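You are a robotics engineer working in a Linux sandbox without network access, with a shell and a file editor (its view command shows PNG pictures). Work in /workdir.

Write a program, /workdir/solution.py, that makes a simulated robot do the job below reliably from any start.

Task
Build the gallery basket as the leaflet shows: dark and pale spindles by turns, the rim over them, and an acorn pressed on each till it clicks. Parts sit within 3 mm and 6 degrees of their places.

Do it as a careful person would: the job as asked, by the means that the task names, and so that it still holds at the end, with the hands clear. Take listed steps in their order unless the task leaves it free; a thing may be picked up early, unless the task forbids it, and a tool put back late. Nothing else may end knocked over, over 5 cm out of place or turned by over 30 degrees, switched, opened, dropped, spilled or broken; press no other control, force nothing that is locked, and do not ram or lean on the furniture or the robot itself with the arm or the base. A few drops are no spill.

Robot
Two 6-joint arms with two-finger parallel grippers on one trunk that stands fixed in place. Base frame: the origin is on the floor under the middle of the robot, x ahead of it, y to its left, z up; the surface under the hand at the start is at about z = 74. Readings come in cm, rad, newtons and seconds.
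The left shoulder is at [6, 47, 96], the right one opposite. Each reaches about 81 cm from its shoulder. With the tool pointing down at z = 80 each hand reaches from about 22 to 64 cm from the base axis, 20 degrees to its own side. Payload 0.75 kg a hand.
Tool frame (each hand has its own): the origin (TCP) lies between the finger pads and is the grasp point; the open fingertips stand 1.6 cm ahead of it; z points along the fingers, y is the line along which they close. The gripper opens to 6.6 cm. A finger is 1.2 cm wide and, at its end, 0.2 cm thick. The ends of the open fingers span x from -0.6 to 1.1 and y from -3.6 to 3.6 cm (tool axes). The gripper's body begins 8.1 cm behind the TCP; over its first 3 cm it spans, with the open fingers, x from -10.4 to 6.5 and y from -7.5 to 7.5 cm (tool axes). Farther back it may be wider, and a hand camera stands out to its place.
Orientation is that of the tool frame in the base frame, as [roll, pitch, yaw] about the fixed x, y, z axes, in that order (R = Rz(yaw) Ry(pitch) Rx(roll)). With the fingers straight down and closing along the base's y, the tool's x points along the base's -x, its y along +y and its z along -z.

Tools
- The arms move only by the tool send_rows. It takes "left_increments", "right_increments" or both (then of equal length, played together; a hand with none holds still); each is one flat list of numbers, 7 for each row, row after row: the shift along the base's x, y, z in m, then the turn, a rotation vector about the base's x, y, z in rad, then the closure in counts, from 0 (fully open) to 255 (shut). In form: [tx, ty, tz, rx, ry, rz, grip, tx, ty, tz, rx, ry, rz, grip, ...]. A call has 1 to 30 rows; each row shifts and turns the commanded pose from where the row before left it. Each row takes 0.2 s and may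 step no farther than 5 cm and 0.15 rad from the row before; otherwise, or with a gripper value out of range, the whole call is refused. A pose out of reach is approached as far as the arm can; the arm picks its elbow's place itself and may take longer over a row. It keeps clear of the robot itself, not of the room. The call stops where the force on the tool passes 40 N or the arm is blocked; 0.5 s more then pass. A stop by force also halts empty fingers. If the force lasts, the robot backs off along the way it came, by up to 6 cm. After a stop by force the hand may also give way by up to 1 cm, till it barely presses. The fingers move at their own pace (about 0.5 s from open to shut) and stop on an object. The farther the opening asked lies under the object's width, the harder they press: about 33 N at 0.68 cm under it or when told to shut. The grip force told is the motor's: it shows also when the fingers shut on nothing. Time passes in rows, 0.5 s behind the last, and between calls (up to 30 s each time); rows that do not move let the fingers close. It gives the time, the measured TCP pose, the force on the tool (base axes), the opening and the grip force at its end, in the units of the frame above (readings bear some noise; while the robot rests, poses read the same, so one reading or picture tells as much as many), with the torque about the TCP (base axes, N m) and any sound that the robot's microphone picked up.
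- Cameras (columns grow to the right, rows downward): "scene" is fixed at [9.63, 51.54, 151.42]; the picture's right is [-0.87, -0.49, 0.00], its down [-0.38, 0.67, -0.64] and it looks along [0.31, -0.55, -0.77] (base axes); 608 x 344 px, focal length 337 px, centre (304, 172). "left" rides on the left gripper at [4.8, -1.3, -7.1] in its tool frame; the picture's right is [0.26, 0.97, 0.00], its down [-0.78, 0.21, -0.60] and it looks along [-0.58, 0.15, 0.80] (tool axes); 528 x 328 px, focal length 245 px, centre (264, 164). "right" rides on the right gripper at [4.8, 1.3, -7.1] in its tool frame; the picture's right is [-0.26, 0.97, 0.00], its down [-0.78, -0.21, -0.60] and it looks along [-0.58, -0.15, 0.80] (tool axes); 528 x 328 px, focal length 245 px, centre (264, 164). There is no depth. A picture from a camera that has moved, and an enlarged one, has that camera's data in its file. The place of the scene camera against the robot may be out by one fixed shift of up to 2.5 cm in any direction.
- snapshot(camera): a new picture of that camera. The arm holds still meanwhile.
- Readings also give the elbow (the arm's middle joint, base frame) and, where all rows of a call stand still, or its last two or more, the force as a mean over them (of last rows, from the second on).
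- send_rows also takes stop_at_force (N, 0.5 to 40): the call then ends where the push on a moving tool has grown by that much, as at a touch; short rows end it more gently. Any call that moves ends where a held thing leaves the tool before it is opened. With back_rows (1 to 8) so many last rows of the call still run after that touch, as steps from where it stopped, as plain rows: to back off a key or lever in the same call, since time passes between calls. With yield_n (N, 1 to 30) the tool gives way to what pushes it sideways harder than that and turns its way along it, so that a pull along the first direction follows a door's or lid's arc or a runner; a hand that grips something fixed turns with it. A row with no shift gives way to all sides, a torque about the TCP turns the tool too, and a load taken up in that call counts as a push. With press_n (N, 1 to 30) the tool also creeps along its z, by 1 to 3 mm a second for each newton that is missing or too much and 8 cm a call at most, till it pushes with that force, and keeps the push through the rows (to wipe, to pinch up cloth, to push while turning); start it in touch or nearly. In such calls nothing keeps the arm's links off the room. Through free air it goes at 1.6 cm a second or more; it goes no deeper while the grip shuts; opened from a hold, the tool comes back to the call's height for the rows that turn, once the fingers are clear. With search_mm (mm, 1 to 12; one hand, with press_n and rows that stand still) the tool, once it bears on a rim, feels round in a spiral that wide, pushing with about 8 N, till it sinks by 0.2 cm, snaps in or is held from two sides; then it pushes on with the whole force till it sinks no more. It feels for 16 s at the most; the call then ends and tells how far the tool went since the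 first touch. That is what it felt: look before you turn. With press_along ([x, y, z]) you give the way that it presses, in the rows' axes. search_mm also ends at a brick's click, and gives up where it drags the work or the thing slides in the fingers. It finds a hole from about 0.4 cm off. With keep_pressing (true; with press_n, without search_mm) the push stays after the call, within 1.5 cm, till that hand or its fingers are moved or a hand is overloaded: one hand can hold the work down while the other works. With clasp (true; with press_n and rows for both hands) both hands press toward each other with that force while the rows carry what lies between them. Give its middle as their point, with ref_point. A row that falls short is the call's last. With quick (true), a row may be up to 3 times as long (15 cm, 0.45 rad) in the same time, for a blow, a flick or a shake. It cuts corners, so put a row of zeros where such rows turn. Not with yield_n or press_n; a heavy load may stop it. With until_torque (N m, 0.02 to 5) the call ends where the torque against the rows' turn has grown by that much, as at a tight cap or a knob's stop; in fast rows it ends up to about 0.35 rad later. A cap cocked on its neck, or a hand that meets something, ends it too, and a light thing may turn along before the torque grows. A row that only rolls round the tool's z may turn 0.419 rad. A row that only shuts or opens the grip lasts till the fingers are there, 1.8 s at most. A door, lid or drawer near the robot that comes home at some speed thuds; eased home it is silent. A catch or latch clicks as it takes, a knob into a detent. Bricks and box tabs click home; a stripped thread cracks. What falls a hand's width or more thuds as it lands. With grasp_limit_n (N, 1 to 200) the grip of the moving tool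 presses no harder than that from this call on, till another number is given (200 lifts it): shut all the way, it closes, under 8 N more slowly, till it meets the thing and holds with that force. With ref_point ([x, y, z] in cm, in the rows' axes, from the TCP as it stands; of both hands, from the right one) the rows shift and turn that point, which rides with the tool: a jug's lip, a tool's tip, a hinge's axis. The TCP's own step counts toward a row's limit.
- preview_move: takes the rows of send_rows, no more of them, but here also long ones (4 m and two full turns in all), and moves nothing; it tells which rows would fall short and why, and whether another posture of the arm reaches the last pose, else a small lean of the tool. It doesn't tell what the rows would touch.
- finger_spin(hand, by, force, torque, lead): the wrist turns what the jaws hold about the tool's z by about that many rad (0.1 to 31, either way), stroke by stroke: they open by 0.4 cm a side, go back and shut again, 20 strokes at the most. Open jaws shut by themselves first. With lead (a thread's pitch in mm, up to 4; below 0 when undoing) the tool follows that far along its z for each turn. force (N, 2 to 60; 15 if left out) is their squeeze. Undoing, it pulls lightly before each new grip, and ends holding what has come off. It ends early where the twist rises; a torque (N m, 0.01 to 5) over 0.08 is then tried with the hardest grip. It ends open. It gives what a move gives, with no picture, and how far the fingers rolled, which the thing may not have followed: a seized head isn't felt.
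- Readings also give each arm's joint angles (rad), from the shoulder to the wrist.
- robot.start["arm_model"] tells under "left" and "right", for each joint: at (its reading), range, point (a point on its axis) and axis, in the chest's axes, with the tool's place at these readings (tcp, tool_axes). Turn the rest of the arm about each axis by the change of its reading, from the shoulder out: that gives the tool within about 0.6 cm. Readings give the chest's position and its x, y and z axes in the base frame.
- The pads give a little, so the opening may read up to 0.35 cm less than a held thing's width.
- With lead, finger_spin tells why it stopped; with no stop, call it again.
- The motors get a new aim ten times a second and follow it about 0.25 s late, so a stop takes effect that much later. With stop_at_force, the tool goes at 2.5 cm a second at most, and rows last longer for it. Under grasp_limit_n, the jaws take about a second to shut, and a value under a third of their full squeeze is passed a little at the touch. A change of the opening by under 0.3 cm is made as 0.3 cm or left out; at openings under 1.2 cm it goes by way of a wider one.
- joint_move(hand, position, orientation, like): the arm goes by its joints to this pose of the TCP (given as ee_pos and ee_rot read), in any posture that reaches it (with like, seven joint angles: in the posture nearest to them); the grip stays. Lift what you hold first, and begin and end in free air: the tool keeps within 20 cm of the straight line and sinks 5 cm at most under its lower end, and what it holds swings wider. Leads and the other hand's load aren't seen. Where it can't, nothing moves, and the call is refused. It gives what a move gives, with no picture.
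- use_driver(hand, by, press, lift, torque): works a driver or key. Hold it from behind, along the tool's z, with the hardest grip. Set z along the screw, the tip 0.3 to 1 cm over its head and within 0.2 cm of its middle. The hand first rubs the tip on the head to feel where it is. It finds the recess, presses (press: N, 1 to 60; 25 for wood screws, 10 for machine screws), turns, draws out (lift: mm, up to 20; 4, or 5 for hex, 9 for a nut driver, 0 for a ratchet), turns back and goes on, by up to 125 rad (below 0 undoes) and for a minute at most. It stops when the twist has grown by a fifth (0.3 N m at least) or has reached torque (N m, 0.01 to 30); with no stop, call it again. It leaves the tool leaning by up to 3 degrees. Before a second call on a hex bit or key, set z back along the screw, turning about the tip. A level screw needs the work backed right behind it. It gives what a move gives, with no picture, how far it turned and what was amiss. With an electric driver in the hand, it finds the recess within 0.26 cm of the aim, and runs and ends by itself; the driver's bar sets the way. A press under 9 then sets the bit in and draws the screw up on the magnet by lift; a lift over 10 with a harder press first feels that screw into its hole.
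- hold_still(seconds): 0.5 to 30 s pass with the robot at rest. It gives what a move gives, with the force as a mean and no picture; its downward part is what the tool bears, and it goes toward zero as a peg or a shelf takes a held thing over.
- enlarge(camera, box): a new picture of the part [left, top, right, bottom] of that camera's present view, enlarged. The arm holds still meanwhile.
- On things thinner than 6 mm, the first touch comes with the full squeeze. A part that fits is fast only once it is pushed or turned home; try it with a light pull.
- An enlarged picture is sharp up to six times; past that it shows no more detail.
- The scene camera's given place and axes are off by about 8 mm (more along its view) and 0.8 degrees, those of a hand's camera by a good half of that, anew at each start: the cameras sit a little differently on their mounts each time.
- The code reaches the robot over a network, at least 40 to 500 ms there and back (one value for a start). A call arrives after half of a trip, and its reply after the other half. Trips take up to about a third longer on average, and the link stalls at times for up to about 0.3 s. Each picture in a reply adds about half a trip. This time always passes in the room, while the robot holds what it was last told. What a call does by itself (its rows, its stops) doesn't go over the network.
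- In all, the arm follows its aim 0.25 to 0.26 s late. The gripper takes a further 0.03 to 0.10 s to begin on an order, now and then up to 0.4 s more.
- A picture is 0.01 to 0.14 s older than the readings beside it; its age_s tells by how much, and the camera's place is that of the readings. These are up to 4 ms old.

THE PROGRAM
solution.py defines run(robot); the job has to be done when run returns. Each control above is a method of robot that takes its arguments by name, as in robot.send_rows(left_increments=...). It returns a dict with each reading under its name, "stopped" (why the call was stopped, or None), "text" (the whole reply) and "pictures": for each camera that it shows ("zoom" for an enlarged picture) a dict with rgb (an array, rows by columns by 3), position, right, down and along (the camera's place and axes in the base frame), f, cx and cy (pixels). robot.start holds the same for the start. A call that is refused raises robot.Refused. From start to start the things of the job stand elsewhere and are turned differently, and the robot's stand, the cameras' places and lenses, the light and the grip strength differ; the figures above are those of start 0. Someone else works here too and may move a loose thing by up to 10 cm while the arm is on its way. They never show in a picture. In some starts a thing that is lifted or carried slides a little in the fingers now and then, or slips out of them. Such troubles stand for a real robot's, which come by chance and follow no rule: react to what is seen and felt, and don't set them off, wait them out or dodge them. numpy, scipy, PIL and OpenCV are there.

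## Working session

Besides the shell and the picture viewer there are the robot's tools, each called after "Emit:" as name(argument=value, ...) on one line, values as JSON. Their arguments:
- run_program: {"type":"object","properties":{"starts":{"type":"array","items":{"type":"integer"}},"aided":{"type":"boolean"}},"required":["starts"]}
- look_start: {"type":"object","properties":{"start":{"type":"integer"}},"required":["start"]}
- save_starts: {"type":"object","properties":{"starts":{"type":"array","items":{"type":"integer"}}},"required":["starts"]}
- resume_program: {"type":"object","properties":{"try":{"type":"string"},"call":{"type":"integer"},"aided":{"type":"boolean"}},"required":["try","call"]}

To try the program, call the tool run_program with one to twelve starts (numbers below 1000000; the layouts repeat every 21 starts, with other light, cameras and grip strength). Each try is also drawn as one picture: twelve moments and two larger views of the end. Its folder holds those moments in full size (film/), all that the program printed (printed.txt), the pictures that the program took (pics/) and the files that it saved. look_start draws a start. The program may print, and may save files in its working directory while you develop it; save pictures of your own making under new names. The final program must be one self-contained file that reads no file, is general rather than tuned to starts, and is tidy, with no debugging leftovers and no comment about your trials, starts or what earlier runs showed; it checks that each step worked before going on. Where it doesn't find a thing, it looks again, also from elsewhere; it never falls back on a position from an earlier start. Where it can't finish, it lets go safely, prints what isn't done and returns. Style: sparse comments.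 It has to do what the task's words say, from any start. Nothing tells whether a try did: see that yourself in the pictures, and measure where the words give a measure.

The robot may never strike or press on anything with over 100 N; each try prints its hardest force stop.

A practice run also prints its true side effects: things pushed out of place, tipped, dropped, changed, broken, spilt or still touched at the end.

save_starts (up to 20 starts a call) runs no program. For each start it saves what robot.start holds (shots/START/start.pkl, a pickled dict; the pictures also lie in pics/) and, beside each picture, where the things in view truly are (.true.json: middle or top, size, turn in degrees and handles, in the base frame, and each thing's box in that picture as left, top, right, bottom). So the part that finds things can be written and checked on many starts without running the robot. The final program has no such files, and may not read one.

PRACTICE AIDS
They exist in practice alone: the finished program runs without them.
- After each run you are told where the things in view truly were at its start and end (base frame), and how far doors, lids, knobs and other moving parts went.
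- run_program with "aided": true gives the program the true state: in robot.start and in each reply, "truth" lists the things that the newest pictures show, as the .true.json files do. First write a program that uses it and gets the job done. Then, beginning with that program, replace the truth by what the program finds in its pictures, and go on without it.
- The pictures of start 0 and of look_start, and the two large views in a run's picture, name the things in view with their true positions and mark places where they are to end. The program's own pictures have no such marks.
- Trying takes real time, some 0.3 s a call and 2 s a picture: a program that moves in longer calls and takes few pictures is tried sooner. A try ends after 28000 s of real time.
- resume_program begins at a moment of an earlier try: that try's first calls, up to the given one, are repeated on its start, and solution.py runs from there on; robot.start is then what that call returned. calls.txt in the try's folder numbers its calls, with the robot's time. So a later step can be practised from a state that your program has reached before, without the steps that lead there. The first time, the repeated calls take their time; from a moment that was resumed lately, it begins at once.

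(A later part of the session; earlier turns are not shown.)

```bash
cd /workdir; ls -R runs/003_start5; cat > solution.py <<'E'
def run(robot):
    for box in ([10,60,290,290],[20,90,160,190],[140,80,280,180],[40,170,180,290],[130,150,290,250],[160,195,290,325],[260,185,370,255],[310,110,430,210],[275,260,420,344]):
        r=robot.enlarge(camera='scene',box=box)
        p=r['pictures']['zoom']
        print(box,p['rgb'].shape,p['f'],p['cx'],p['cy'])
    print(r['text'])
    print(r.keys())
E
```

```text
runs/003_start5:
calls.txt
film
film.png
pics
printed.txt
solution.py

runs/003_start5/film:
00_0s.png
01_0s.png
02_0s.png
03_0s.png
04_0s.png
05_0s.png
06_0s.png
07_0s.png
08_0s.png
09_0s.png
10_0s.png
11_0s.png

runs/003_start5/pics:
000_left.json
000_left.png
000_right.json
000_right.png
000_scene.json
000_scene.png
001_zoom.json
001_zoom.png
```

Emit:
run_program(starts=[5], aided=true)

```text
start 5: the program ran to its end; ended at 2 s after 9 calls; force stops 0; side effects: none; picture: runs/004_start5/film.png
truly, at the start (base frame, cm): basket dish middle [43.1, 17.3, 74.9], turned -89.0 degrees; walnut spindle middle [48.9, -4.8, 79.6], turned 88.0 degrees; maple spindle middle [49.8, 47.4, 79.6], turned 78.0 degrees; walnut spindle middle [48.8, -9.8, 79.6], turned 88.0 degrees; maple spindle middle [48.8, 42.5, 79.6], turned 78.0 degrees; walnut spindle middle [48.6, -14.8, 79.6], turned 88.0 degrees; maple spindle middle [47.7, 37.6, 79.6], turned 78.0 degrees; walnut spindle middle [48.4, -19.8, 79.6], turned 88.0 degrees; maple spindle middle [46.7, 32.7, 79.6], turned 78.0 degrees; basket rim middle [28.8, 38.9, 74.6], turned 170.0 degrees; acorn finial middle [54.5, 0.6, 74.9], turned 37.0 degrees; acorn finial middle [59.1, -5.7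, 74.9], turned -33.0 degrees; acorn finial middle [37.8, -9.0, 74.9], turned -7.0 degrees; acorn finial middle [65.6, -18.0, 74.9], turned -59.0 degrees; acorn finial middle [49.8, 1.6, 74.9], turned 100.0 degrees; acorn finial middle [28.3, -1.0, 74.9], turned 16.0 degrees
truly, at the end (base frame, cm): basket dish middle [43.1, 17.3, 74.9], turned -89.0 degrees; walnut spindle middle [48.9, -4.8, 79.6], turned 88.0 degrees; maple spindle middle [49.8, 47.4, 79.6], turned 78.0 degrees; walnut spindle middle [48.8, -9.8, 79.6], turned 88.0 degrees; maple spindle middle [48.8, 42.5, 79.6], turned 78.0 degrees; walnut spindle middle [48.6, -14.8, 79.6], turned 88.0 degrees; maple spindle middle [47.7, 37.6, 79.6], turned 78.0 degrees; walnut spindle middle [48.4, -19.8, 79.6], turned 88.0 degrees; maple spindle middle [46.7, 32.7, 79.6], turned 78.0 degrees; basket rim middle [28.8, 38.9, 74.6], turned 170.0 degrees; acorn finial middle [54.5, 0.6, 74.9], turned 37.0 degrees; acorn finial middle [59.1, -5.7, 74.9], turned -33.0 degrees; acorn finial middle [37.8, -9.0, 74.9], turned -7.0 degrees; acorn finial middle [65.6, -18.0, 74.9], turned -59.0 degrees; acorn finial middle [49.8, 1.6, 74.9], turned 100.0 degrees; acorn finial middle [28.3, -1.0, 74.9], turned 16.0 degrees
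[10, 60, 290, 290] (344, 608, 3) 706.8 454.7 167.5
[20, 90, 160, 190] (344, 608, 3) 1625.6 1040.2 282.1
[140, 80, 280, 180] (344, 608, 3) 1625.6 627.4 316.5
[40, 170, 180, 290] (344, 608, 3) 1354.7 860.1 5.7
[130, 150, 290, 250] (344, 608, 3) 1625.6 627.4 75.7
[160, 195, 290, 325] (344, 608, 3) 1250.5 513.0 -60.9
[260, 185, 370, 255] (344, 608, 3) 2322.3 249.9 -63.9
[310, 110, 430, 210] (344, 608, 3) 1625.6 77.0 213.3
[275, 260, 420, 344] (344, 608, 3) 1935.3 125.9 -360.4
4.10 times; it has an f, cx and cy of its own
dict_keys(['stopped', 'text', '4.10 times; it has an f, cx and cy of its own', 'truth', 'pictures'])
```

```bash
cd /workdir; cat > tile.py <<'E'
import sys,cv2,numpy as np
def tile(files,out,cols=2,scale=1.0,label=True):
    ims=[]
    for f in files:
        im=cv2.imread(f) if isinstance(f,str) else f
        if scale!=1: im=cv2.resize(im,None,fx=scale,fy=scale,interpolation=cv2.INTER_CUBIC if scale>1 else cv2.INTER_AREA)
        im=im.copy()
        if label and isinstance(f,str): cv2.putText(im,f.split('/')[-1][:-4],(3,14),0,0.45,(0,255,255),1)
        ims.append(im)
    h=max(i.shape[0] for i in ims); w=max(i.shape[1] for i in ims)
    ims=[np.pad(i,((0,h-i.shape[0]),(0,w-i.shape[1]),(0,0))) for i in ims]
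    while len(ims)%cols: ims.append(np.zeros_like(ims[0]))
    cv2.imwrite(out,np.vstack([np.hstack(ims[i:i+cols]) for i in range(0,len(ims),cols)]))
if __name__=='__main__':
    tile(sys.argv[4:],sys.argv[1],int(sys.argv[2]),float(sys.argv[3]))
E
python3 tile.py tmp/a.png 2 1 runs/004_start5/pics/00[2-9]_zoom.png
```

```text
(no output)
```

View /workdir/tmp/a.png

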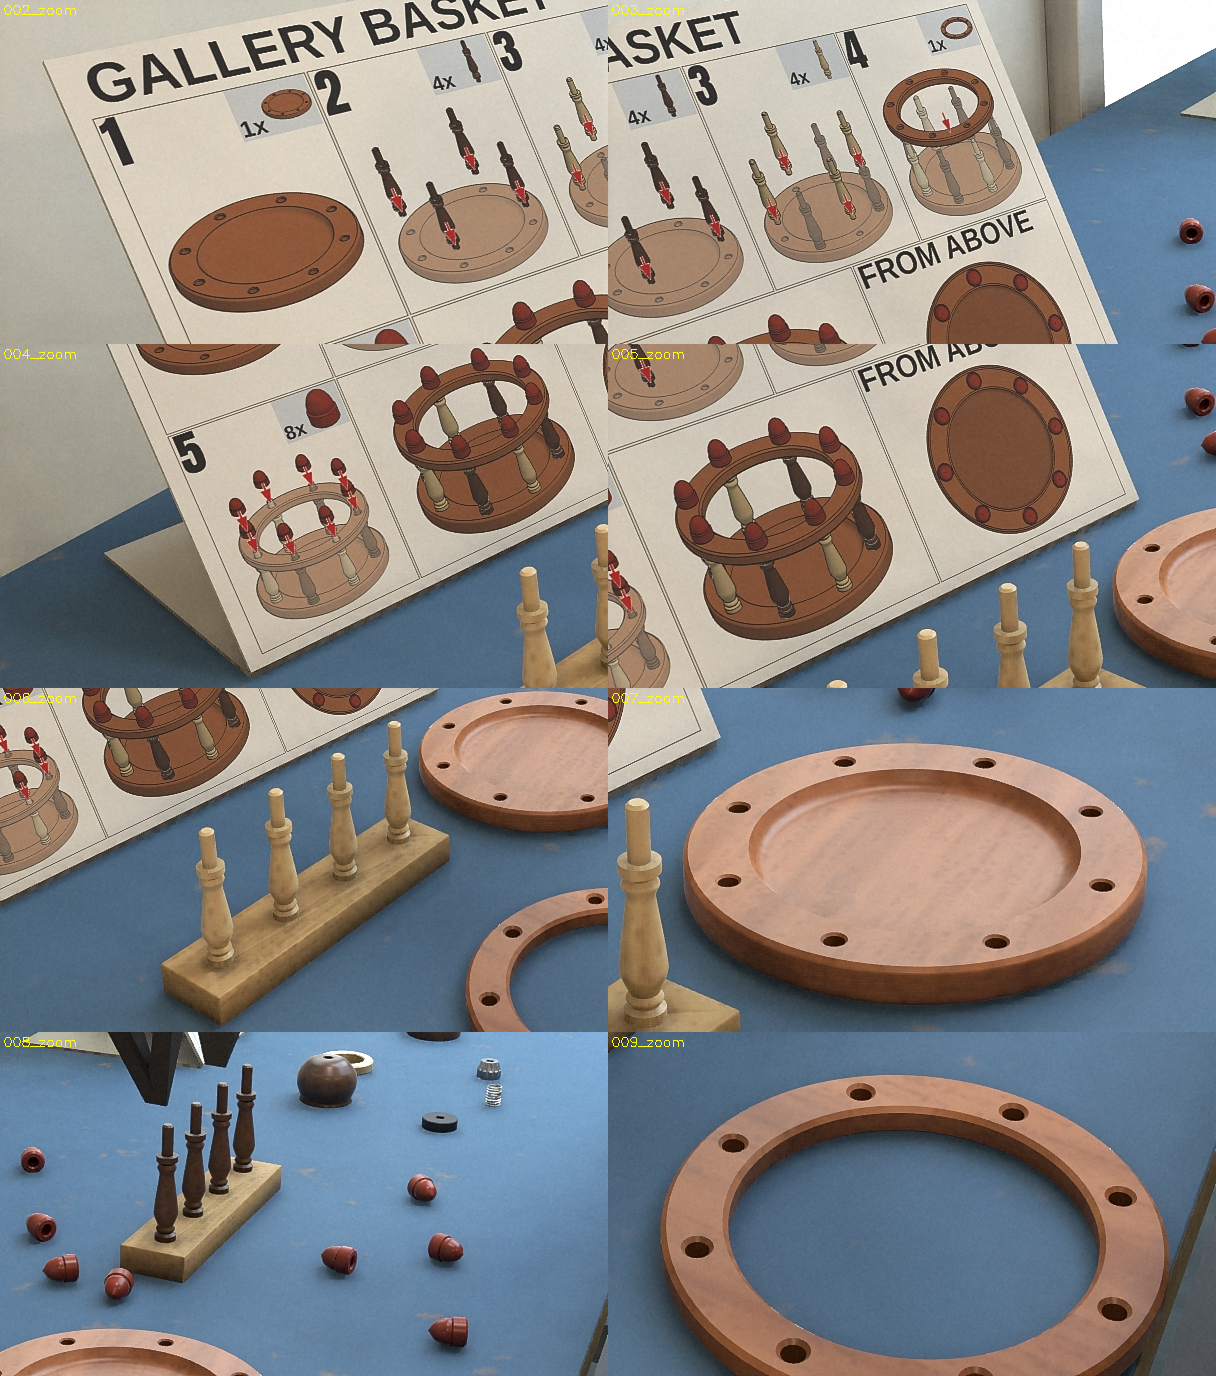

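```bash
cd /workdir; cat > solution.py <<'E'
import numpy as np, time
def show(tag,r,h='left'):
    print(tag,r['time'],r[h+'_ee_pos'],r[h+'_ee_rot'],r[h+'_wrist_force'],r[h+'_grip_width'],r['stopped'],list(r.get('pictures',{}).keys()))
def run(robot):
    show('start',robot.start)
    for box in ([250,0,400,130],[280,40,380,135]):
        r=robot.enlarge(camera='scene',box=box)
    r=robot.send_rows(left_increments=[0,0,0,0,0,0,0]*2); show('zero',r); print(r['text'])
    r=robot.send_rows(left_increments=[0,0,0,0,0,0,0]*2); show('zero',r)
    r=robot.send_rows(left_increments=[0.01,-0.01,-0.01,0,0,0,0]*8); show('move',r)
    r=robot.hold_still(seconds=1); show('hold',r)
    r=robot.send_rows(left_increments=[0,0,0,0,0,0,0]*2); show('zero',r)
    for ax in range(3):
        for sg in (1,1,1,1,-1,-1,-1,-1):
            d=[0]*7; d[ax]=0.002*sg
            r=robot.send_rows(left_increments=d); show('ax%d %d'%(ax,sg),r)
    r=robot.snapshot(camera='left'); print(r['text'])
    r=robot.enlarge(camera='left',box=[176,110,352,220]); print(r['text'])
    r=robot.send_rows(left_increments=[0,0,0,0,0,0,255]*4); show('shut',r)
    r=robot.snapshot(camera='left')
    r=robot.enlarge(camera='left',box=[176,110,352,220]); print(r['text'])
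    r=robot.enlarge(camera='scene',box=[280,40,430,200])
    r=robot.preview_move(left_increments=[0.3,0,0,0,0,0,0]); print(r)
E
```

```text
(no output)
```

Emit:
run_program(starts=[5], aided=true)

```text
start 5: the program ran to its end; ended at 30 s after 38 calls; force stops 0; side effects: none; picture: runs/005_start5/film.png
truly, at the start (base frame, cm): basket dish middle [43.1, 17.3, 74.9], turned -89.0 degrees; walnut spindle middle [48.9, -4.8, 79.6], turned 88.0 degrees; maple spindle middle [49.8, 47.4, 79.6], turned 78.0 degrees; walnut spindle middle [48.8, -9.8, 79.6], turned 88.0 degrees; maple spindle middle [48.8, 42.5, 79.6], turned 78.0 degrees; walnut spindle middle [48.6, -14.8, 79.6], turned 88.0 degrees; maple spindle middle [47.7, 37.6, 79.6], turned 78.0 degrees; walnut spindle middle [48.4, -19.8, 79.6], turned 88.0 degrees; maple spindle middle [46.7, 32.7, 79.6], turned 78.0 degrees; basket rim middle [28.8, 38.9, 74.6], turned 170.0 degrees; acorn finial middle [54.5, 0.6, 74.9], turned 37.0 degrees; acorn finial middle [59.1, -5.7, 74.9], turned -33.0 degrees; acorn finial middle [37.8, -9.0, 74.9], turned -7.0 degrees; acorn finial middle [65.6, -18.0, 74.9], turned -59.0 degrees; acorn finial middle [49.8, 1.6, 74.9], turned 100.0 degrees; acorn finial middle [28.3, -1.0, 74.9], turned 16.0 degrees
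truly, at the end (base frame, cm): basket dish middle [43.1, 17.3, 74.9], turned -89.0 degrees; walnut spindle middle [48.9, -4.8, 79.6], turned 88.0 degrees; maple spindle middle [49.8, 47.4, 79.6], turned 78.0 degrees; walnut spindle middle [48.8, -9.8, 79.6], turned 88.0 degrees; maple spindle middle [48.8, 42.5, 79.6], turned 78.0 degrees; walnut spindle middle [48.6, -14.8, 79.6], turned 88.0 degrees; maple spindle middle [47.7, 37.6, 79.6], turned 78.0 degrees; walnut spindle middle [48.4, -19.8, 79.6], turned 88.0 degrees; maple spindle middle [46.7, 32.7, 79.6], turned 78.0 degrees; basket rim middle [28.8, 38.9, 74.6], turned 170.0 degrees; acorn finial middle [54.5, 0.6, 74.9], turned 37.0 degrees; acorn finial middle [59.1, -5.7, 74.9], turned -33.0 degrees; acorn finial middle [37.8, -9.0, 74.9], turned -7.0 degrees; acorn finial middle [65.6, -18.0, 74.9], turned -59.0 degrees; acorn finial middle [49.8, 1.6, 74.9], turned 100.0 degrees; acorn finial middle [28.3, -1.0, 74.9], turned 16.0 degrees
stopped': None, 'text': 'left hand would fall short: row 1 (row 1: the arm is stretched; short by 16.8 cm and 0.0 rad; no clear posture reaches the last pose from here)', 'left hand would fall short': 'row 1 (row 1: the arm is stretched; short by 16.8 cm and 0.0 rad; no clear posture reaches the last pose from here)', 'truth': [{'name': 'basket dish', 'centre': [43.1, 17.3, 74.9], 'size': [18.4, 18.4, 1.8], 'yaw': -89.0, 'tilt': 0, 'foot_top_z': [74.0, 75.8]}, {'name': 'walnut spindle', 'centre': [48.9, -4.8, 79.6], 'size': [1.6, 1.6, 9.5], 'yaw': 88.0, 'tilt': 0, 'foot_top_z': [74.9, 84.4]}, {'name': 'maple spindle', 'centre': [49.8, 47.4, 79.6], 'size': [1.6, 1.6, 9.5], 'yaw': 78.0, 'tilt': 0, 'foot_top_z': [74.9, 84.4]}, {'name': 'walnut spindle', 'centre': [48.8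, -9.8, 79.6], 'size': [1.6, 1.6, 9.5], 'yaw': 88.0, 'tilt': 0, 'foot_top_z': [74.9, 84.4]}, {'name': 'maple spindle', 'centre': [48.8, 42.5, 79.6], 'size': [1.6, 1.6, 9.5], 'yaw': 78.0, 'tilt': 0, 'foot_top_z': [74.9, 84.4]}, {'name': 'walnut spindle', 'centre': [48.6, -14.8, 79.6], 'size': [1.6, 1.6, 9.5], 'yaw': 88.0, 'tilt': 0, 'foot_top_z': [74.9, 84.4]}, {'name': 'maple spindle', 'centre': [47.7, 37.6, 79.6], 'size': [1.6, 1.6, 9.5], 'yaw': 78.0, 'tilt': 0, 'foot_top_z': [74.9, 84.4]}, {'name': 'walnut spindle', 'centre': [48.4, -19.8, 79.6], 'size': [1.6, 1.6, 9.5], 'yaw': 88.0, 'tilt': 0, 'foot_top_z': [74.9, 84.4]}, {'name': 'maple spindle', 'centre': [46.7, 32.7, 79.6], 'size': [1.6, 1.6, 9.5], 'yaw': 78.0, 'tilt': 0, 'foot_top_z': [74.9, 84.4]}, {'name': 'basket rim', 'centre': [28.8, 38.9, 74.6], 'size': [17.9, 17.9, 1.2], 'yaw': 170.0, 'tilt': 0, 'foot_top_z': [74.0, 75.2]}, {'name': 'acorn finial', 'centre': [54.5, 0.6, 74.9], 'size': [1.8, 1.8, 2.4], 'yaw': 37.0, 'tilt': 90, 'foot_top_z': [74.0, 75.8]}, {'name': 'acorn finial', 'centre': [59.1, -5.7, 74.9], 'size': [1.8, 1.8, 2.4], 'yaw': -33.0, 'tilt': 90, 'foot_top_z': [74.0, 75.8]}, {'name': 'acorn finial', 'centre': [37.8, -9.0, 74.9], 'size': [1.8, 1.8, 2.4], 'yaw': -7.0, 'tilt': 90, 'foot_top_z': [74.0, 75.8]}, {'name': 'acorn finial', 'centre': [65.6, -18.0, 74.9], 'size': [1.8, 1.8, 2.4], 'yaw': -59.0, 'tilt': 90, 'foot_top_z': [74.0, 75.8]}, {'name': 'acorn finial', 'centre': [49.8, 1.6, 74.9], 'size': [1.8, 1.8, 2.4], 'yaw': 100.0, 'tilt': 90, 'foot_top_z': [74.0, 75.8]}, {'name': 'acorn finial', 'centre': [28.3, -1.0, 74.9], 'size': [1.8, 1.8, 2.4], 'yaw': 16.0, 'tilt': 90, 'foot_top_z': [74.0, 75.8]}], 'pictures': {}}
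```

```bash
cd /workdir; cat runs/005_start5/printed.txt | cut -c1-700; ls runs/005_start5/pics; head -5 runs/005_start5/calls.txt
```

```text
start 0.0 [36.15, 26.92, 99.91] [3.135, -0.009, 3.141] [0.3, 0.7, -0.4] 6.59 None ['scene', 'right', 'left']
zero 1.3 [36.15, 26.92, 99.9] [3.136, -0.009, -3.142] [-0.3, -0.6, -0.4] 6.59 None []
time: 1.3
left_ee_pos: [36.15, 26.92, 99.9]
left_ee_rot: [3.136, -0.009, -3.142]
left_wrist_force: [-0.3, -0.6, -0.4]
left_mean force: [0.27, -0.58, 0.26]
left_torque: [0.09, 0.05, -0.04]
left_grip_width: 6.59
left_grasp_force: 0.1
left_joint angles: [0.588, 0.035, 0.0, 1.733, 0.0, 1.384, 0.586]
left_elbow: [11.8, 43.13, 125.8]
right_ee_pos: [28.91, -1.95, 103.73]
right_ee_rot: [-3.13, -0.007, -3.14]
right_wrist_force: [-2.9, -5.8, -3.5]
right_mean force: [-5.5, -10.19, -6.13]
right_torque: [0.09, -0.1, -0.01]
right_grip_width: 6.59
right_grasp_force: 0.1
right_joint angles: [1.1, 0.578, 0.0, 0.798, 0.002, 1.78, 1.098]
right_elbow: [15.7, -27.9, 117.91]
left joints allow a turn about the tool's z of: [3.491, -2.443]
chest position: [0.0, -0.0, 96.0]
chest axes: [[1.0, 0.0, 0.0], [0.0, 1.0, 0.0], [0.0, 0.0, 1.0]]
zero 2.3 [36.15, 26.92, 99.9] [3.136, -0.009, -3.142] [-0.8, -0.1, 1.0] 6.59 None []
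move 4.6 [43.77, 19.28, 91.97] [3.135, -0.009, 3.14] [-6.5, 5.7, 0.3] 6.59 None []
hold 6.2 [43.85, 19.2, 91.98] [3.135, -0.009, 3.14] [-6.7, 5.4, -0.5] 6.59 None []
zero 7.2 [43.86, 19.18, 91.99] [3.135, -0.007, 3.14] [-5.6, 4.5, 0.5] 6.59 None []
ax0 1 8.0 [44.12, 18.96, 92.0] [3.138, -0.003, 3.14] [-7.9, 6.9, -2.1] 6.59 None []
ax0 1 8.8 [44.27, 18.86, 91.93] [3.138, -0.003, 3.14] [-8.7, 5.6, -1.1] 6.59 None []
ax0 1 9.7 [44.51, 18.89, 91.92] [3.138, -0.003, 3.14] [-8.6, 5.9, -1.4] 6.59 None []
ax0 1 10.5 [44.8, 18.88, 91.95] [3.138, -0.003, -3.142] [-7.9, 6.1, -0.9] 6.59 None []
ax0 -1 11.3 [44.82, 18.88, 91.95] [3.138, -0.003, -3.142] [0.7, -0.6, 2.4] 6.59 None []
ax0 -1 12.1 [44.73, 18.97, 91.84] [3.136, -0.007, -3.141] [4.4, -2.9, 2.3] 6.59 None []
ax0 -1 13.0 [44.47, 19.14, 91.46] [3.132, -0.014, 3.141] [5.5, -4.4, 1.6] 6.59 None []
ax0 -1 13.8 [44.31, 19.13, 91.26] [3.129, -0.017, 3.14] [6.7, -4.0, 1.0] 6.59 None []
ax1 1 14.6 [44.07, 19.29, 90.91] [3.124, -0.023, 3.14] [8.0, -5.5, 0.1] 6.59 None []
ax1 1 15.4 [43.92, 19.38, 90.67] [3.121, -0.028, 3.141] [7.5, -6.4, 0.1] 6.59 None []
ax1 1 16.2 [43.9, 19.53, 90.55] [3.121, -0.03, 3.141] [8.8, -7.5, -0.6] 6.59 None []
ax1 1 17.1 [43.91, 19.7, 90.51] [3.119, -0.031, 3.141] [9.2, -7.3, -1.1] 6.59 None []
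ax1 -1 17.9 [43.91, 19.71, 90.52] [3.119, -0.031, 3.141] [5.3, -3.8, -0.8] 6.59 None []
ax1 -1 18.7 [43.95, 19.69, 90.58] [3.121, -0.03, -3.141] [-0.9, 1.6, -4.2] 6.59 None []
ax1 -1 19.5 [43.9, 19.47, 90.67] [3.122, -0.026, -3.141] [-2.4, 2.3, -3.5] 6.59 None []
ax1 -1 20.4 [43.91, 19.24, 90.82] [3.126, -0.023, 3.14] [-3.9, 3.4, -4.2] 6.59 None []
ax2 1 21.3 [43.97, 19.18, 91.0] [3.126, -0.021, 3.14] [-4.7, 2.6, -3.3] 6.59 None []
ax2 1 22.1 [43.97, 19.17, 91.12] [3.124, -0.022, 3.14] [-4.0, 2.1, -3.6] 6.59 None []
ax2 1 23.0 [43.9, 19.22, 91.19] [3.123, -0.026, 3.14] [-3.1, 1.2, -3.9] 6.59 None []
ax2 1 23.8 [43.92, 19.21, 91.3] [3.123, -0.026, 3.14] [-0.4, 1.1, -4.1] 6.59 None []
ax2 -1 24.6 [43.92, 19.2, 91.34] [3.123, -0.026, 3.14] [0.0, 0.6, -2.1] 6.59 None []
ax2 -1 25.4 [43.93, 19.17, 91.39] [3.123, -0.026, 3.14] [0.9, -0.2, -0.9] 6.59 None []
ax2 -1 26.3 [44.05, 19.08, 91.38] [3.128, -0.019, 3.14] [6.8, -4.4, 1.0] 6.59 None []
ax2 -1 27.1 [43.99, 19.13, 91.19] [3.128, -0.019, 3.14] [7.9, -4.9, 0.3] 6.59 None []
taken
2.98 times; it has an f, cx and cy of its own
shut 29.0 [43.99, 19.15, 91.2] [3.126, -0.019, 3.14] [0.7, -0.2, -0.5] 0.0 None []
2.98 times; it has an f, cx and cy of its own
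{'stopped': None, 'text': 'left hand would fall short: row 1 (row 1: the arm is stretched; short by 16.8 cm and 0.0 rad; no clear posture reaches the last pose from here)', 'left hand would fall short': 'row 1 (row 1: the arm is stretched; short by 16.8 cm and 0.0 rad; no clear posture reaches the last pose from here)', 'truth': [{'name': 'basket dish', 'centre': [43.1, 17.3, 74.9], 'size': [18.4, 18.4, 1.8], 'yaw': -89.0, 'tilt': 0, 'foot_top_z': [74.0, 75.8]}, {'name': 'walnut spindle', 'centre': [48.9, -4.8, 79.6], 'size': [1.6, 1.6, 9.5], 'yaw': 88.0, 'tilt': 0, 'foot_top_z': [74.9, 84.4]}, {'name': 'maple spindle', 'centre': [49.8, 47.4, 79.6], 'size': [1.6, 1.6, 9.5], 'yaw': 78.0, 'til
000_left.json
000_left.png
000_right.json
000_right.png
000_scene.json
000_scene.png
001_zoom.json
001_zoom.png
002_zoom.json
002_zoom.png
036_left.json
036_left.png
038_zoom.json
038_zoom.png
040_left.json
040_left.png
041_zoom.json
041_zoom.png
042_zoom.json
042_zoom.png
1 0.1 s enlarge
2 0.2 s enlarge
3 1.3 s send_rows
4 2.3 s send_rows
5 4.6 s send_rows
```

```bash
cd /workdir; python3 tile.py tmp/a.png 2 1 runs/005_start5/pics/{001_zoom,002_zoom,036_left,038_zoom,040_left,041_zoom,042_zoom}.png; sed -n 30,40p runs/005_start5/calls.txt
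```

```text
30 26.3 s send_rows
31 27.1 s send_rows
32 27.2 s snapshot
33 27.3 s enlarge
34 29.0 s send_rows
35 29.1 s snapshot
36 29.3 s enlarge
37 29.5 s enlarge
38 29.6 s preview_move
```

View /workdir/tmp/a.png

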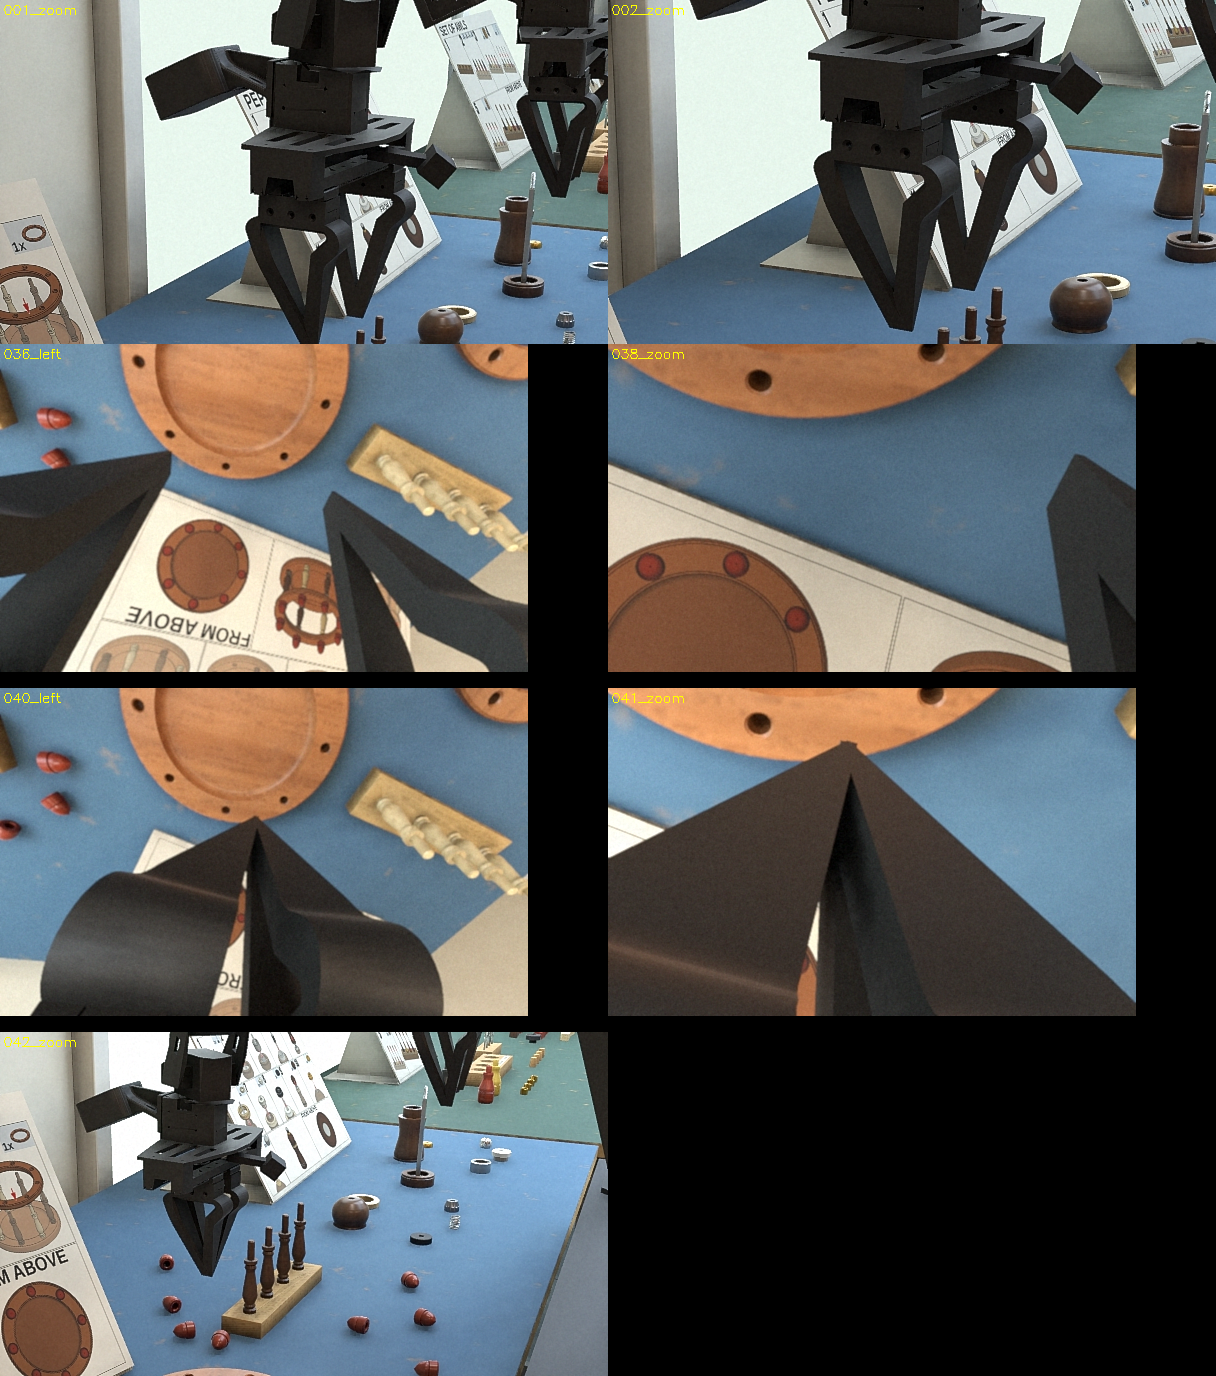

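```bash
cd /workdir; mkdir -p src exp; cat > exp/base.py <<'E'
import numpy as np, pickle
from scipy.spatial.transform import Rotation as Rot
def rv(v): return Rot.from_rotvec(v).as_matrix()
def lg(R): return Rot.from_matrix(R).as_rotvec()
J=[0,1,3,4,5,6]
class Kin:
    def __init__(s,start,h):
        m=start['arm_model'][h]
        C=np.array(start['chest axes']).T; c=np.array(start['chest position'])
        s.at=np.array(m['at'])[J]; s.rng=np.array(m['range'])[J]
        s.pt=np.array(m['point'])[J]@C.T+c; s.ax=np.array(m['axis'])[J]@C.T; s.ax/=np.linalg.norm(s.ax,axis=1)[:,None]
        s.p0=C@np.array(m['tcp'])+c; s.R0=Rot.from_matrix(C@np.array(m['tool_axes']).T).as_matrix()
    def fk(s,q,jac=False):
        R=np.eye(3); t=np.zeros(3); A=[];P=[]
        for i in range(6):
            A.append(R@s.ax[i]);P.append(R@s.pt[i]+t)
            r=rv(s.ax[i]*(q[i]-s.at[i])); t=R@(s.pt[i]-r@s.pt[i])+t; R=R@r
        p=R@s.p0+t; Rt=R@s.R0
        if jac:
            A=np.array(A);P=np.array(P)
            return p,Rt,np.vstack([np.cross(A,p-P).T,A.T])
        return p,Rt
    def ik(s,p,R,q):
        q=np.array(q,float)
        for i in range(60):
            a,b,Jm=s.fk(q,True); e=np.r_[p-a,20*lg(R@b.T)]; Jm[3:]*=20
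            if np.abs(e).max()<1e-4: break
            d=np.linalg.solve(Jm.T@Jm+0.01*np.eye(6),Jm.T@e); q+=d/max(1,np.abs(d).max()/0.3)
        return q
def pose(r,h): return np.array(r[h+'_ee_pos']),Rot.from_euler('xyz',r[h+'_ee_rot']).as_matrix()
def joints(r,h): return np.array(r[h+'_joint angles'])[J]
SH={'left':np.array([6,47.]),'right':np.array([6,-47.])}
def toolR(az,tilt,roll=0):
    return rv([0,0,az])@rv([0,-tilt,0])@np.diag([-1.,1,-1])@rv([0,0,roll])
class Arm:
    def __init__(s,robot,h,log):
        s.r=robot;s.h=h;s.k=Kin(robot.start,h);s.p,s.R=pose(robot.start,h);s.g=0;s.last=robot.start;s.log=log
    def go(s,p,R=None,g=None,n=1,pad=0,tag='',step=3,**kw):
        R=s.R if R is None else R
        if g is not None: s.g=g
        d=np.array(p)-s.p; w=lg(R@s.R.T)
        n=max(n,int(np.ceil(max(np.linalg.norm(d)/step,np.linalg.norm(w)/0.12))))
        rows=[list(d/n/100)+list(w/n)+[s.g]]*n+[[0]*6+[s.g]]*pad
        for i in range(0,len(rows),30):
            s.last=s.r.send_rows(**{s.h+'_increments':[float(x) for r in rows[i:i+30] for x in r]},**kw)
        s.p=np.array(p,float);s.R=R
        s.log.append(dict(tag=tag,h=s.h,p=s.p,R=s.R,r={k:v for k,v in s.last.items() if k not in('truth','pictures')}))
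        return s.last
    def az(s,p): d=np.array(p[:2])-SH[s.h]; return np.arctan2(d[1],d[0])
    def pic(s,box=None,cam=None,tag=''):
        cam=cam or s.h
        r=s.r.snapshot(camera=cam) if box is None else s.r.enlarge(camera=cam,box=box)
        p=r['pictures'][cam if box is None else 'zoom']
        s.log.append(dict(tag='pic'+tag,h=s.h,cam=cam,pic=p,truth=r.get('truth'),r={k:v for k,v in s.last.items() if k not in('truth','pictures')}))
        return p
E
cat > exp/e1.py <<'E'
def run(robot):
    log=[]
    a=Arm(robot,'left',log)
    for P,tilt in (([42,22,93],0),([52,8,90],0.6)):
        a.go(P,toolR(a.az(P),tilt),pad=3,tag='to')
        q0=a.k.ik(a.p,a.R,joints(a.last,'left'))
        for j in range(6):
            st=0.006 if j in(1,2) else 0.008
            for v in (1,2,3,4,5,4,3,2,1,0,-1,-2,-3,-4,-5,-4,-3,-2,-1,0) if j in (1,2) else (1,2,3,2,1,0,-1,-2,-1,0):
                q=q0.copy(); q[j]+=v*st
                a.go(*a.k.fk(q),pad=2,tag=f'j{j}')
    pickle.dump((robot.start['arm_model'],log),open('log.pkl','wb'))
E
cat exp/base.py exp/e1.py > solution.py
```

```text
(no output)
```

Emit:
run_program(starts=[5])

```text
start 5: the program ran to its end; ended at 201 s after 162 calls; force stops 0; side effects: none; picture: runs/006_start5/film.png
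truly, at the start (base frame, cm): basket dish middle [43.1, 17.3, 74.9], turned -89.0 degrees; walnut spindle middle [48.9, -4.8, 79.6], turned 88.0 degrees; maple spindle middle [49.8, 47.4, 79.6], turned 78.0 degrees; walnut spindle middle [48.8, -9.8, 79.6], turned 88.0 degrees; maple spindle middle [48.8, 42.5, 79.6], turned 78.0 degrees; walnut spindle middle [48.6, -14.8, 79.6], turned 88.0 degrees; maple spindle middle [47.7, 37.6, 79.6], turned 78.0 degrees; walnut spindle middle [48.4, -19.8, 79.6], turned 88.0 degrees; maple spindle middle [46.7, 32.7, 79.6], turned 78.0 degrees; basket rim middle [28.8, 38.9, 74.6], turned 170.0 degrees; acorn finial middle [54.5, 0.6, 74.9], turned 37.0 degrees; acorn finial middle [59.1, -5.7, 74.9], turned -33.0 degrees; acorn finial middle [37.8, -9.0, 74.9], turned -7.0 degrees; acorn finial middle [65.6, -18.0, 74.9], turned -59.0 degrees; acorn finial middle [49.8, 1.6, 74.9], turned 100.0 degrees; acorn finial middle [28.3, -1.0, 74.9], turned 16.0 degrees
truly, at the end (base frame, cm): basket dish middle [43.1, 17.3, 74.9], turned -89.0 degrees; walnut spindle middle [48.9, -4.8, 79.6], turned 88.0 degrees; maple spindle middle [49.8, 47.4, 79.6], turned 78.0 degrees; walnut spindle middle [48.8, -9.8, 79.6], turned 88.0 degrees; maple spindle middle [48.8, 42.5, 79.6], turned 78.0 degrees; walnut spindle middle [48.6, -14.8, 79.6], turned 88.0 degrees; maple spindle middle [47.7, 37.6, 79.6], turned 78.0 degrees; walnut spindle middle [48.4, -19.8, 79.6], turned 88.0 degrees; maple spindle middle [46.7, 32.7, 79.6], turned 78.0 degrees; basket rim middle [28.8, 38.9, 74.6], turned 170.0 degrees; acorn finial middle [54.5, 0.6, 74.9], turned 37.0 degrees; acorn finial middle [59.1, -5.7, 74.9], turned -33.0 degrees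; acorn finial middle [37.8, -9.0, 74.9], turned -7.0 degrees; acorn finial middle [65.6, -18.0, 74.9], turned -59.0 degrees; acorn finial middle [49.8, 1.6, 74.9], turned 100.0 degrees; acorn finial middle [28.3, -1.0, 74.9], turned 16.0 degrees
```

```bash
cd /workdir; ls runs/006_start5; cat > exp/a1.py <<'E'
import sys; sys.path.insert(0,'exp')
from base import *
import matplotlib; matplotlib.use('Agg'); import matplotlib.pyplot as plt
st=pickle.load(open('shots/5/start.pkl','rb'))
_,log=pickle.load(open('runs/006_start5/log.pkl','rb'))
k=Kin(st,'left')
QC=[];QM=[];QR=[]
for e in log:
    q=joints(e['r'],'left'); p,R=pose(e['r'],'left')
    QC.append(k.ik(e['p'],e['R'],q));QM.append(k.ik(p,R,q));QR.append(q)
QC,QM,QR=map(np.array,(QC,QM,QR))
print('ik(meas)-read',np.abs(QM-QR).max(0))
fig,ax=plt.subplots(6,1,figsize=(12,11))
for j in range(6):
    b=np.where(np.arange(len(QC))<len(QC)//2,QC[0,j],QC[len(QC)//2,j])
    ax[j].plot(1e3*(QC[:,j]-b),'.-');ax[j].plot(1e3*(QM[:,j]-b),'.-');ax[j].grid()
plt.tight_layout();plt.savefig('tmp/a.png',dpi=90)
E
python3 exp/a1.py
```

```text
calls.txt
film
film.png
log.pkl
pics
printed.txt
solution.pyTraceback (most recent call last):
  File "/workdir/exp/a1.py", line 3, in <module>
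    import matplotlib; matplotlib.use('Agg'); import matplotlib.pyplot as plt
    ^^^^^^^^^^^^^^^^^
ModuleNotFoundError: No module named 'matplotlib'
```

```bash
cd /workdir; cat > exp/plot.py <<'E'
import cv2,numpy as np
COL=[(200,80,0),(0,0,220),(0,150,0),(150,0,150),(0,140,200),(90,90,90)]
def panel(series,W=1100,H=170,title='',xs=None,line=True):
    im=np.full((H,W,3),255,np.uint8)
    xs=xs or [np.arange(len(s)) for s in series]
    al=np.concatenate(series); lo,hi=np.nanmin(al),np.nanmax(al); hi+=1e-9
    x0,x1=min(np.min(x) for x in xs),max(np.max(x) for x in xs)+1e-9
    X=lambda x:int(50+(x-x0)/(x1-x0)*(W-60)); Y=lambda y:int(H-15-(y-lo)/(hi-lo)*(H-28))
    for t in np.linspace(lo,hi,5):
        cv2.line(im,(50,Y(t)),(W,Y(t)),(225,225,225)); cv2.putText(im,'%.3g'%t,(0,Y(t)+4),0,0.38,(0,0,0))
    for t in np.linspace(x0,x1,7): cv2.putText(im,'%.3g'%t,(X(t)-14,H-2),0,0.35,(0,0,0))
    for s,x,c in zip(series,xs,COL*5):
        P=[(X(a),Y(b)) for a,b in zip(x,s) if np.isfinite(b)]
        if line: cv2.polylines(im,[np.array(P)],False,c,1,cv2.LINE_AA)
        for p in P: cv2.circle(im,p,2,c,-1)
    cv2.putText(im,title,(60,12),0,0.45,(0,0,0)); return im
E
cat > exp/a1.py <<'E'
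import sys; sys.path.insert(0,'exp')
from base import *
from plot import *
st=pickle.load(open('shots/5/start.pkl','rb'))
_,log=pickle.load(open('runs/006_start5/log.pkl','rb'))
k=Kin(st,'left')
QC=[];QM=[];QR=[]
for e in log:
    q=joints(e['r'],'left'); p,R=pose(e['r'],'left')
    QC.append(k.ik(e['p'],e['R'],q));QM.append(k.ik(p,R,q));QR.append(q)
QC,QM,QR=map(np.array,(QC,QM,QR))
print('ik(meas)-read',np.abs(QM-QR).max(0),(QM-QR).mean(0), QC[0],QC[-1])
ims=[]
for j in range(6):
    b=np.where(np.arange(len(QC))<len(QC)//2,QC[0,j],QC[len(QC)//2,j])
    ims.append(panel([1e3*(QC[:,j]-b),1e3*(QM[:,j]-b)],title=f'j{j} mrad'))
cv2.imwrite('tmp/a.png',np.vstack(ims))
E
python3 exp/a1.py
```

```text
ik(meas)-read [0.00188605 0.00207846 0.00336562 0.00435868 0.00287057 0.00439862] [-8.27686867e-05  6.17605340e-05  5.64993190e-05  2.16207312e-04
  3.41511501e-05 -2.28654342e-04] [ 6.06973611e-01  3.30540323e-01  1.56145087e+00  1.07600425e-04
  1.25045973e+00 -8.36231211e-04] [ 7.03213739e-01  5.74784677e-01  1.38770245e+00  3.73949249e-05
  5.79963729e-01 -7.76424074e-04]
```

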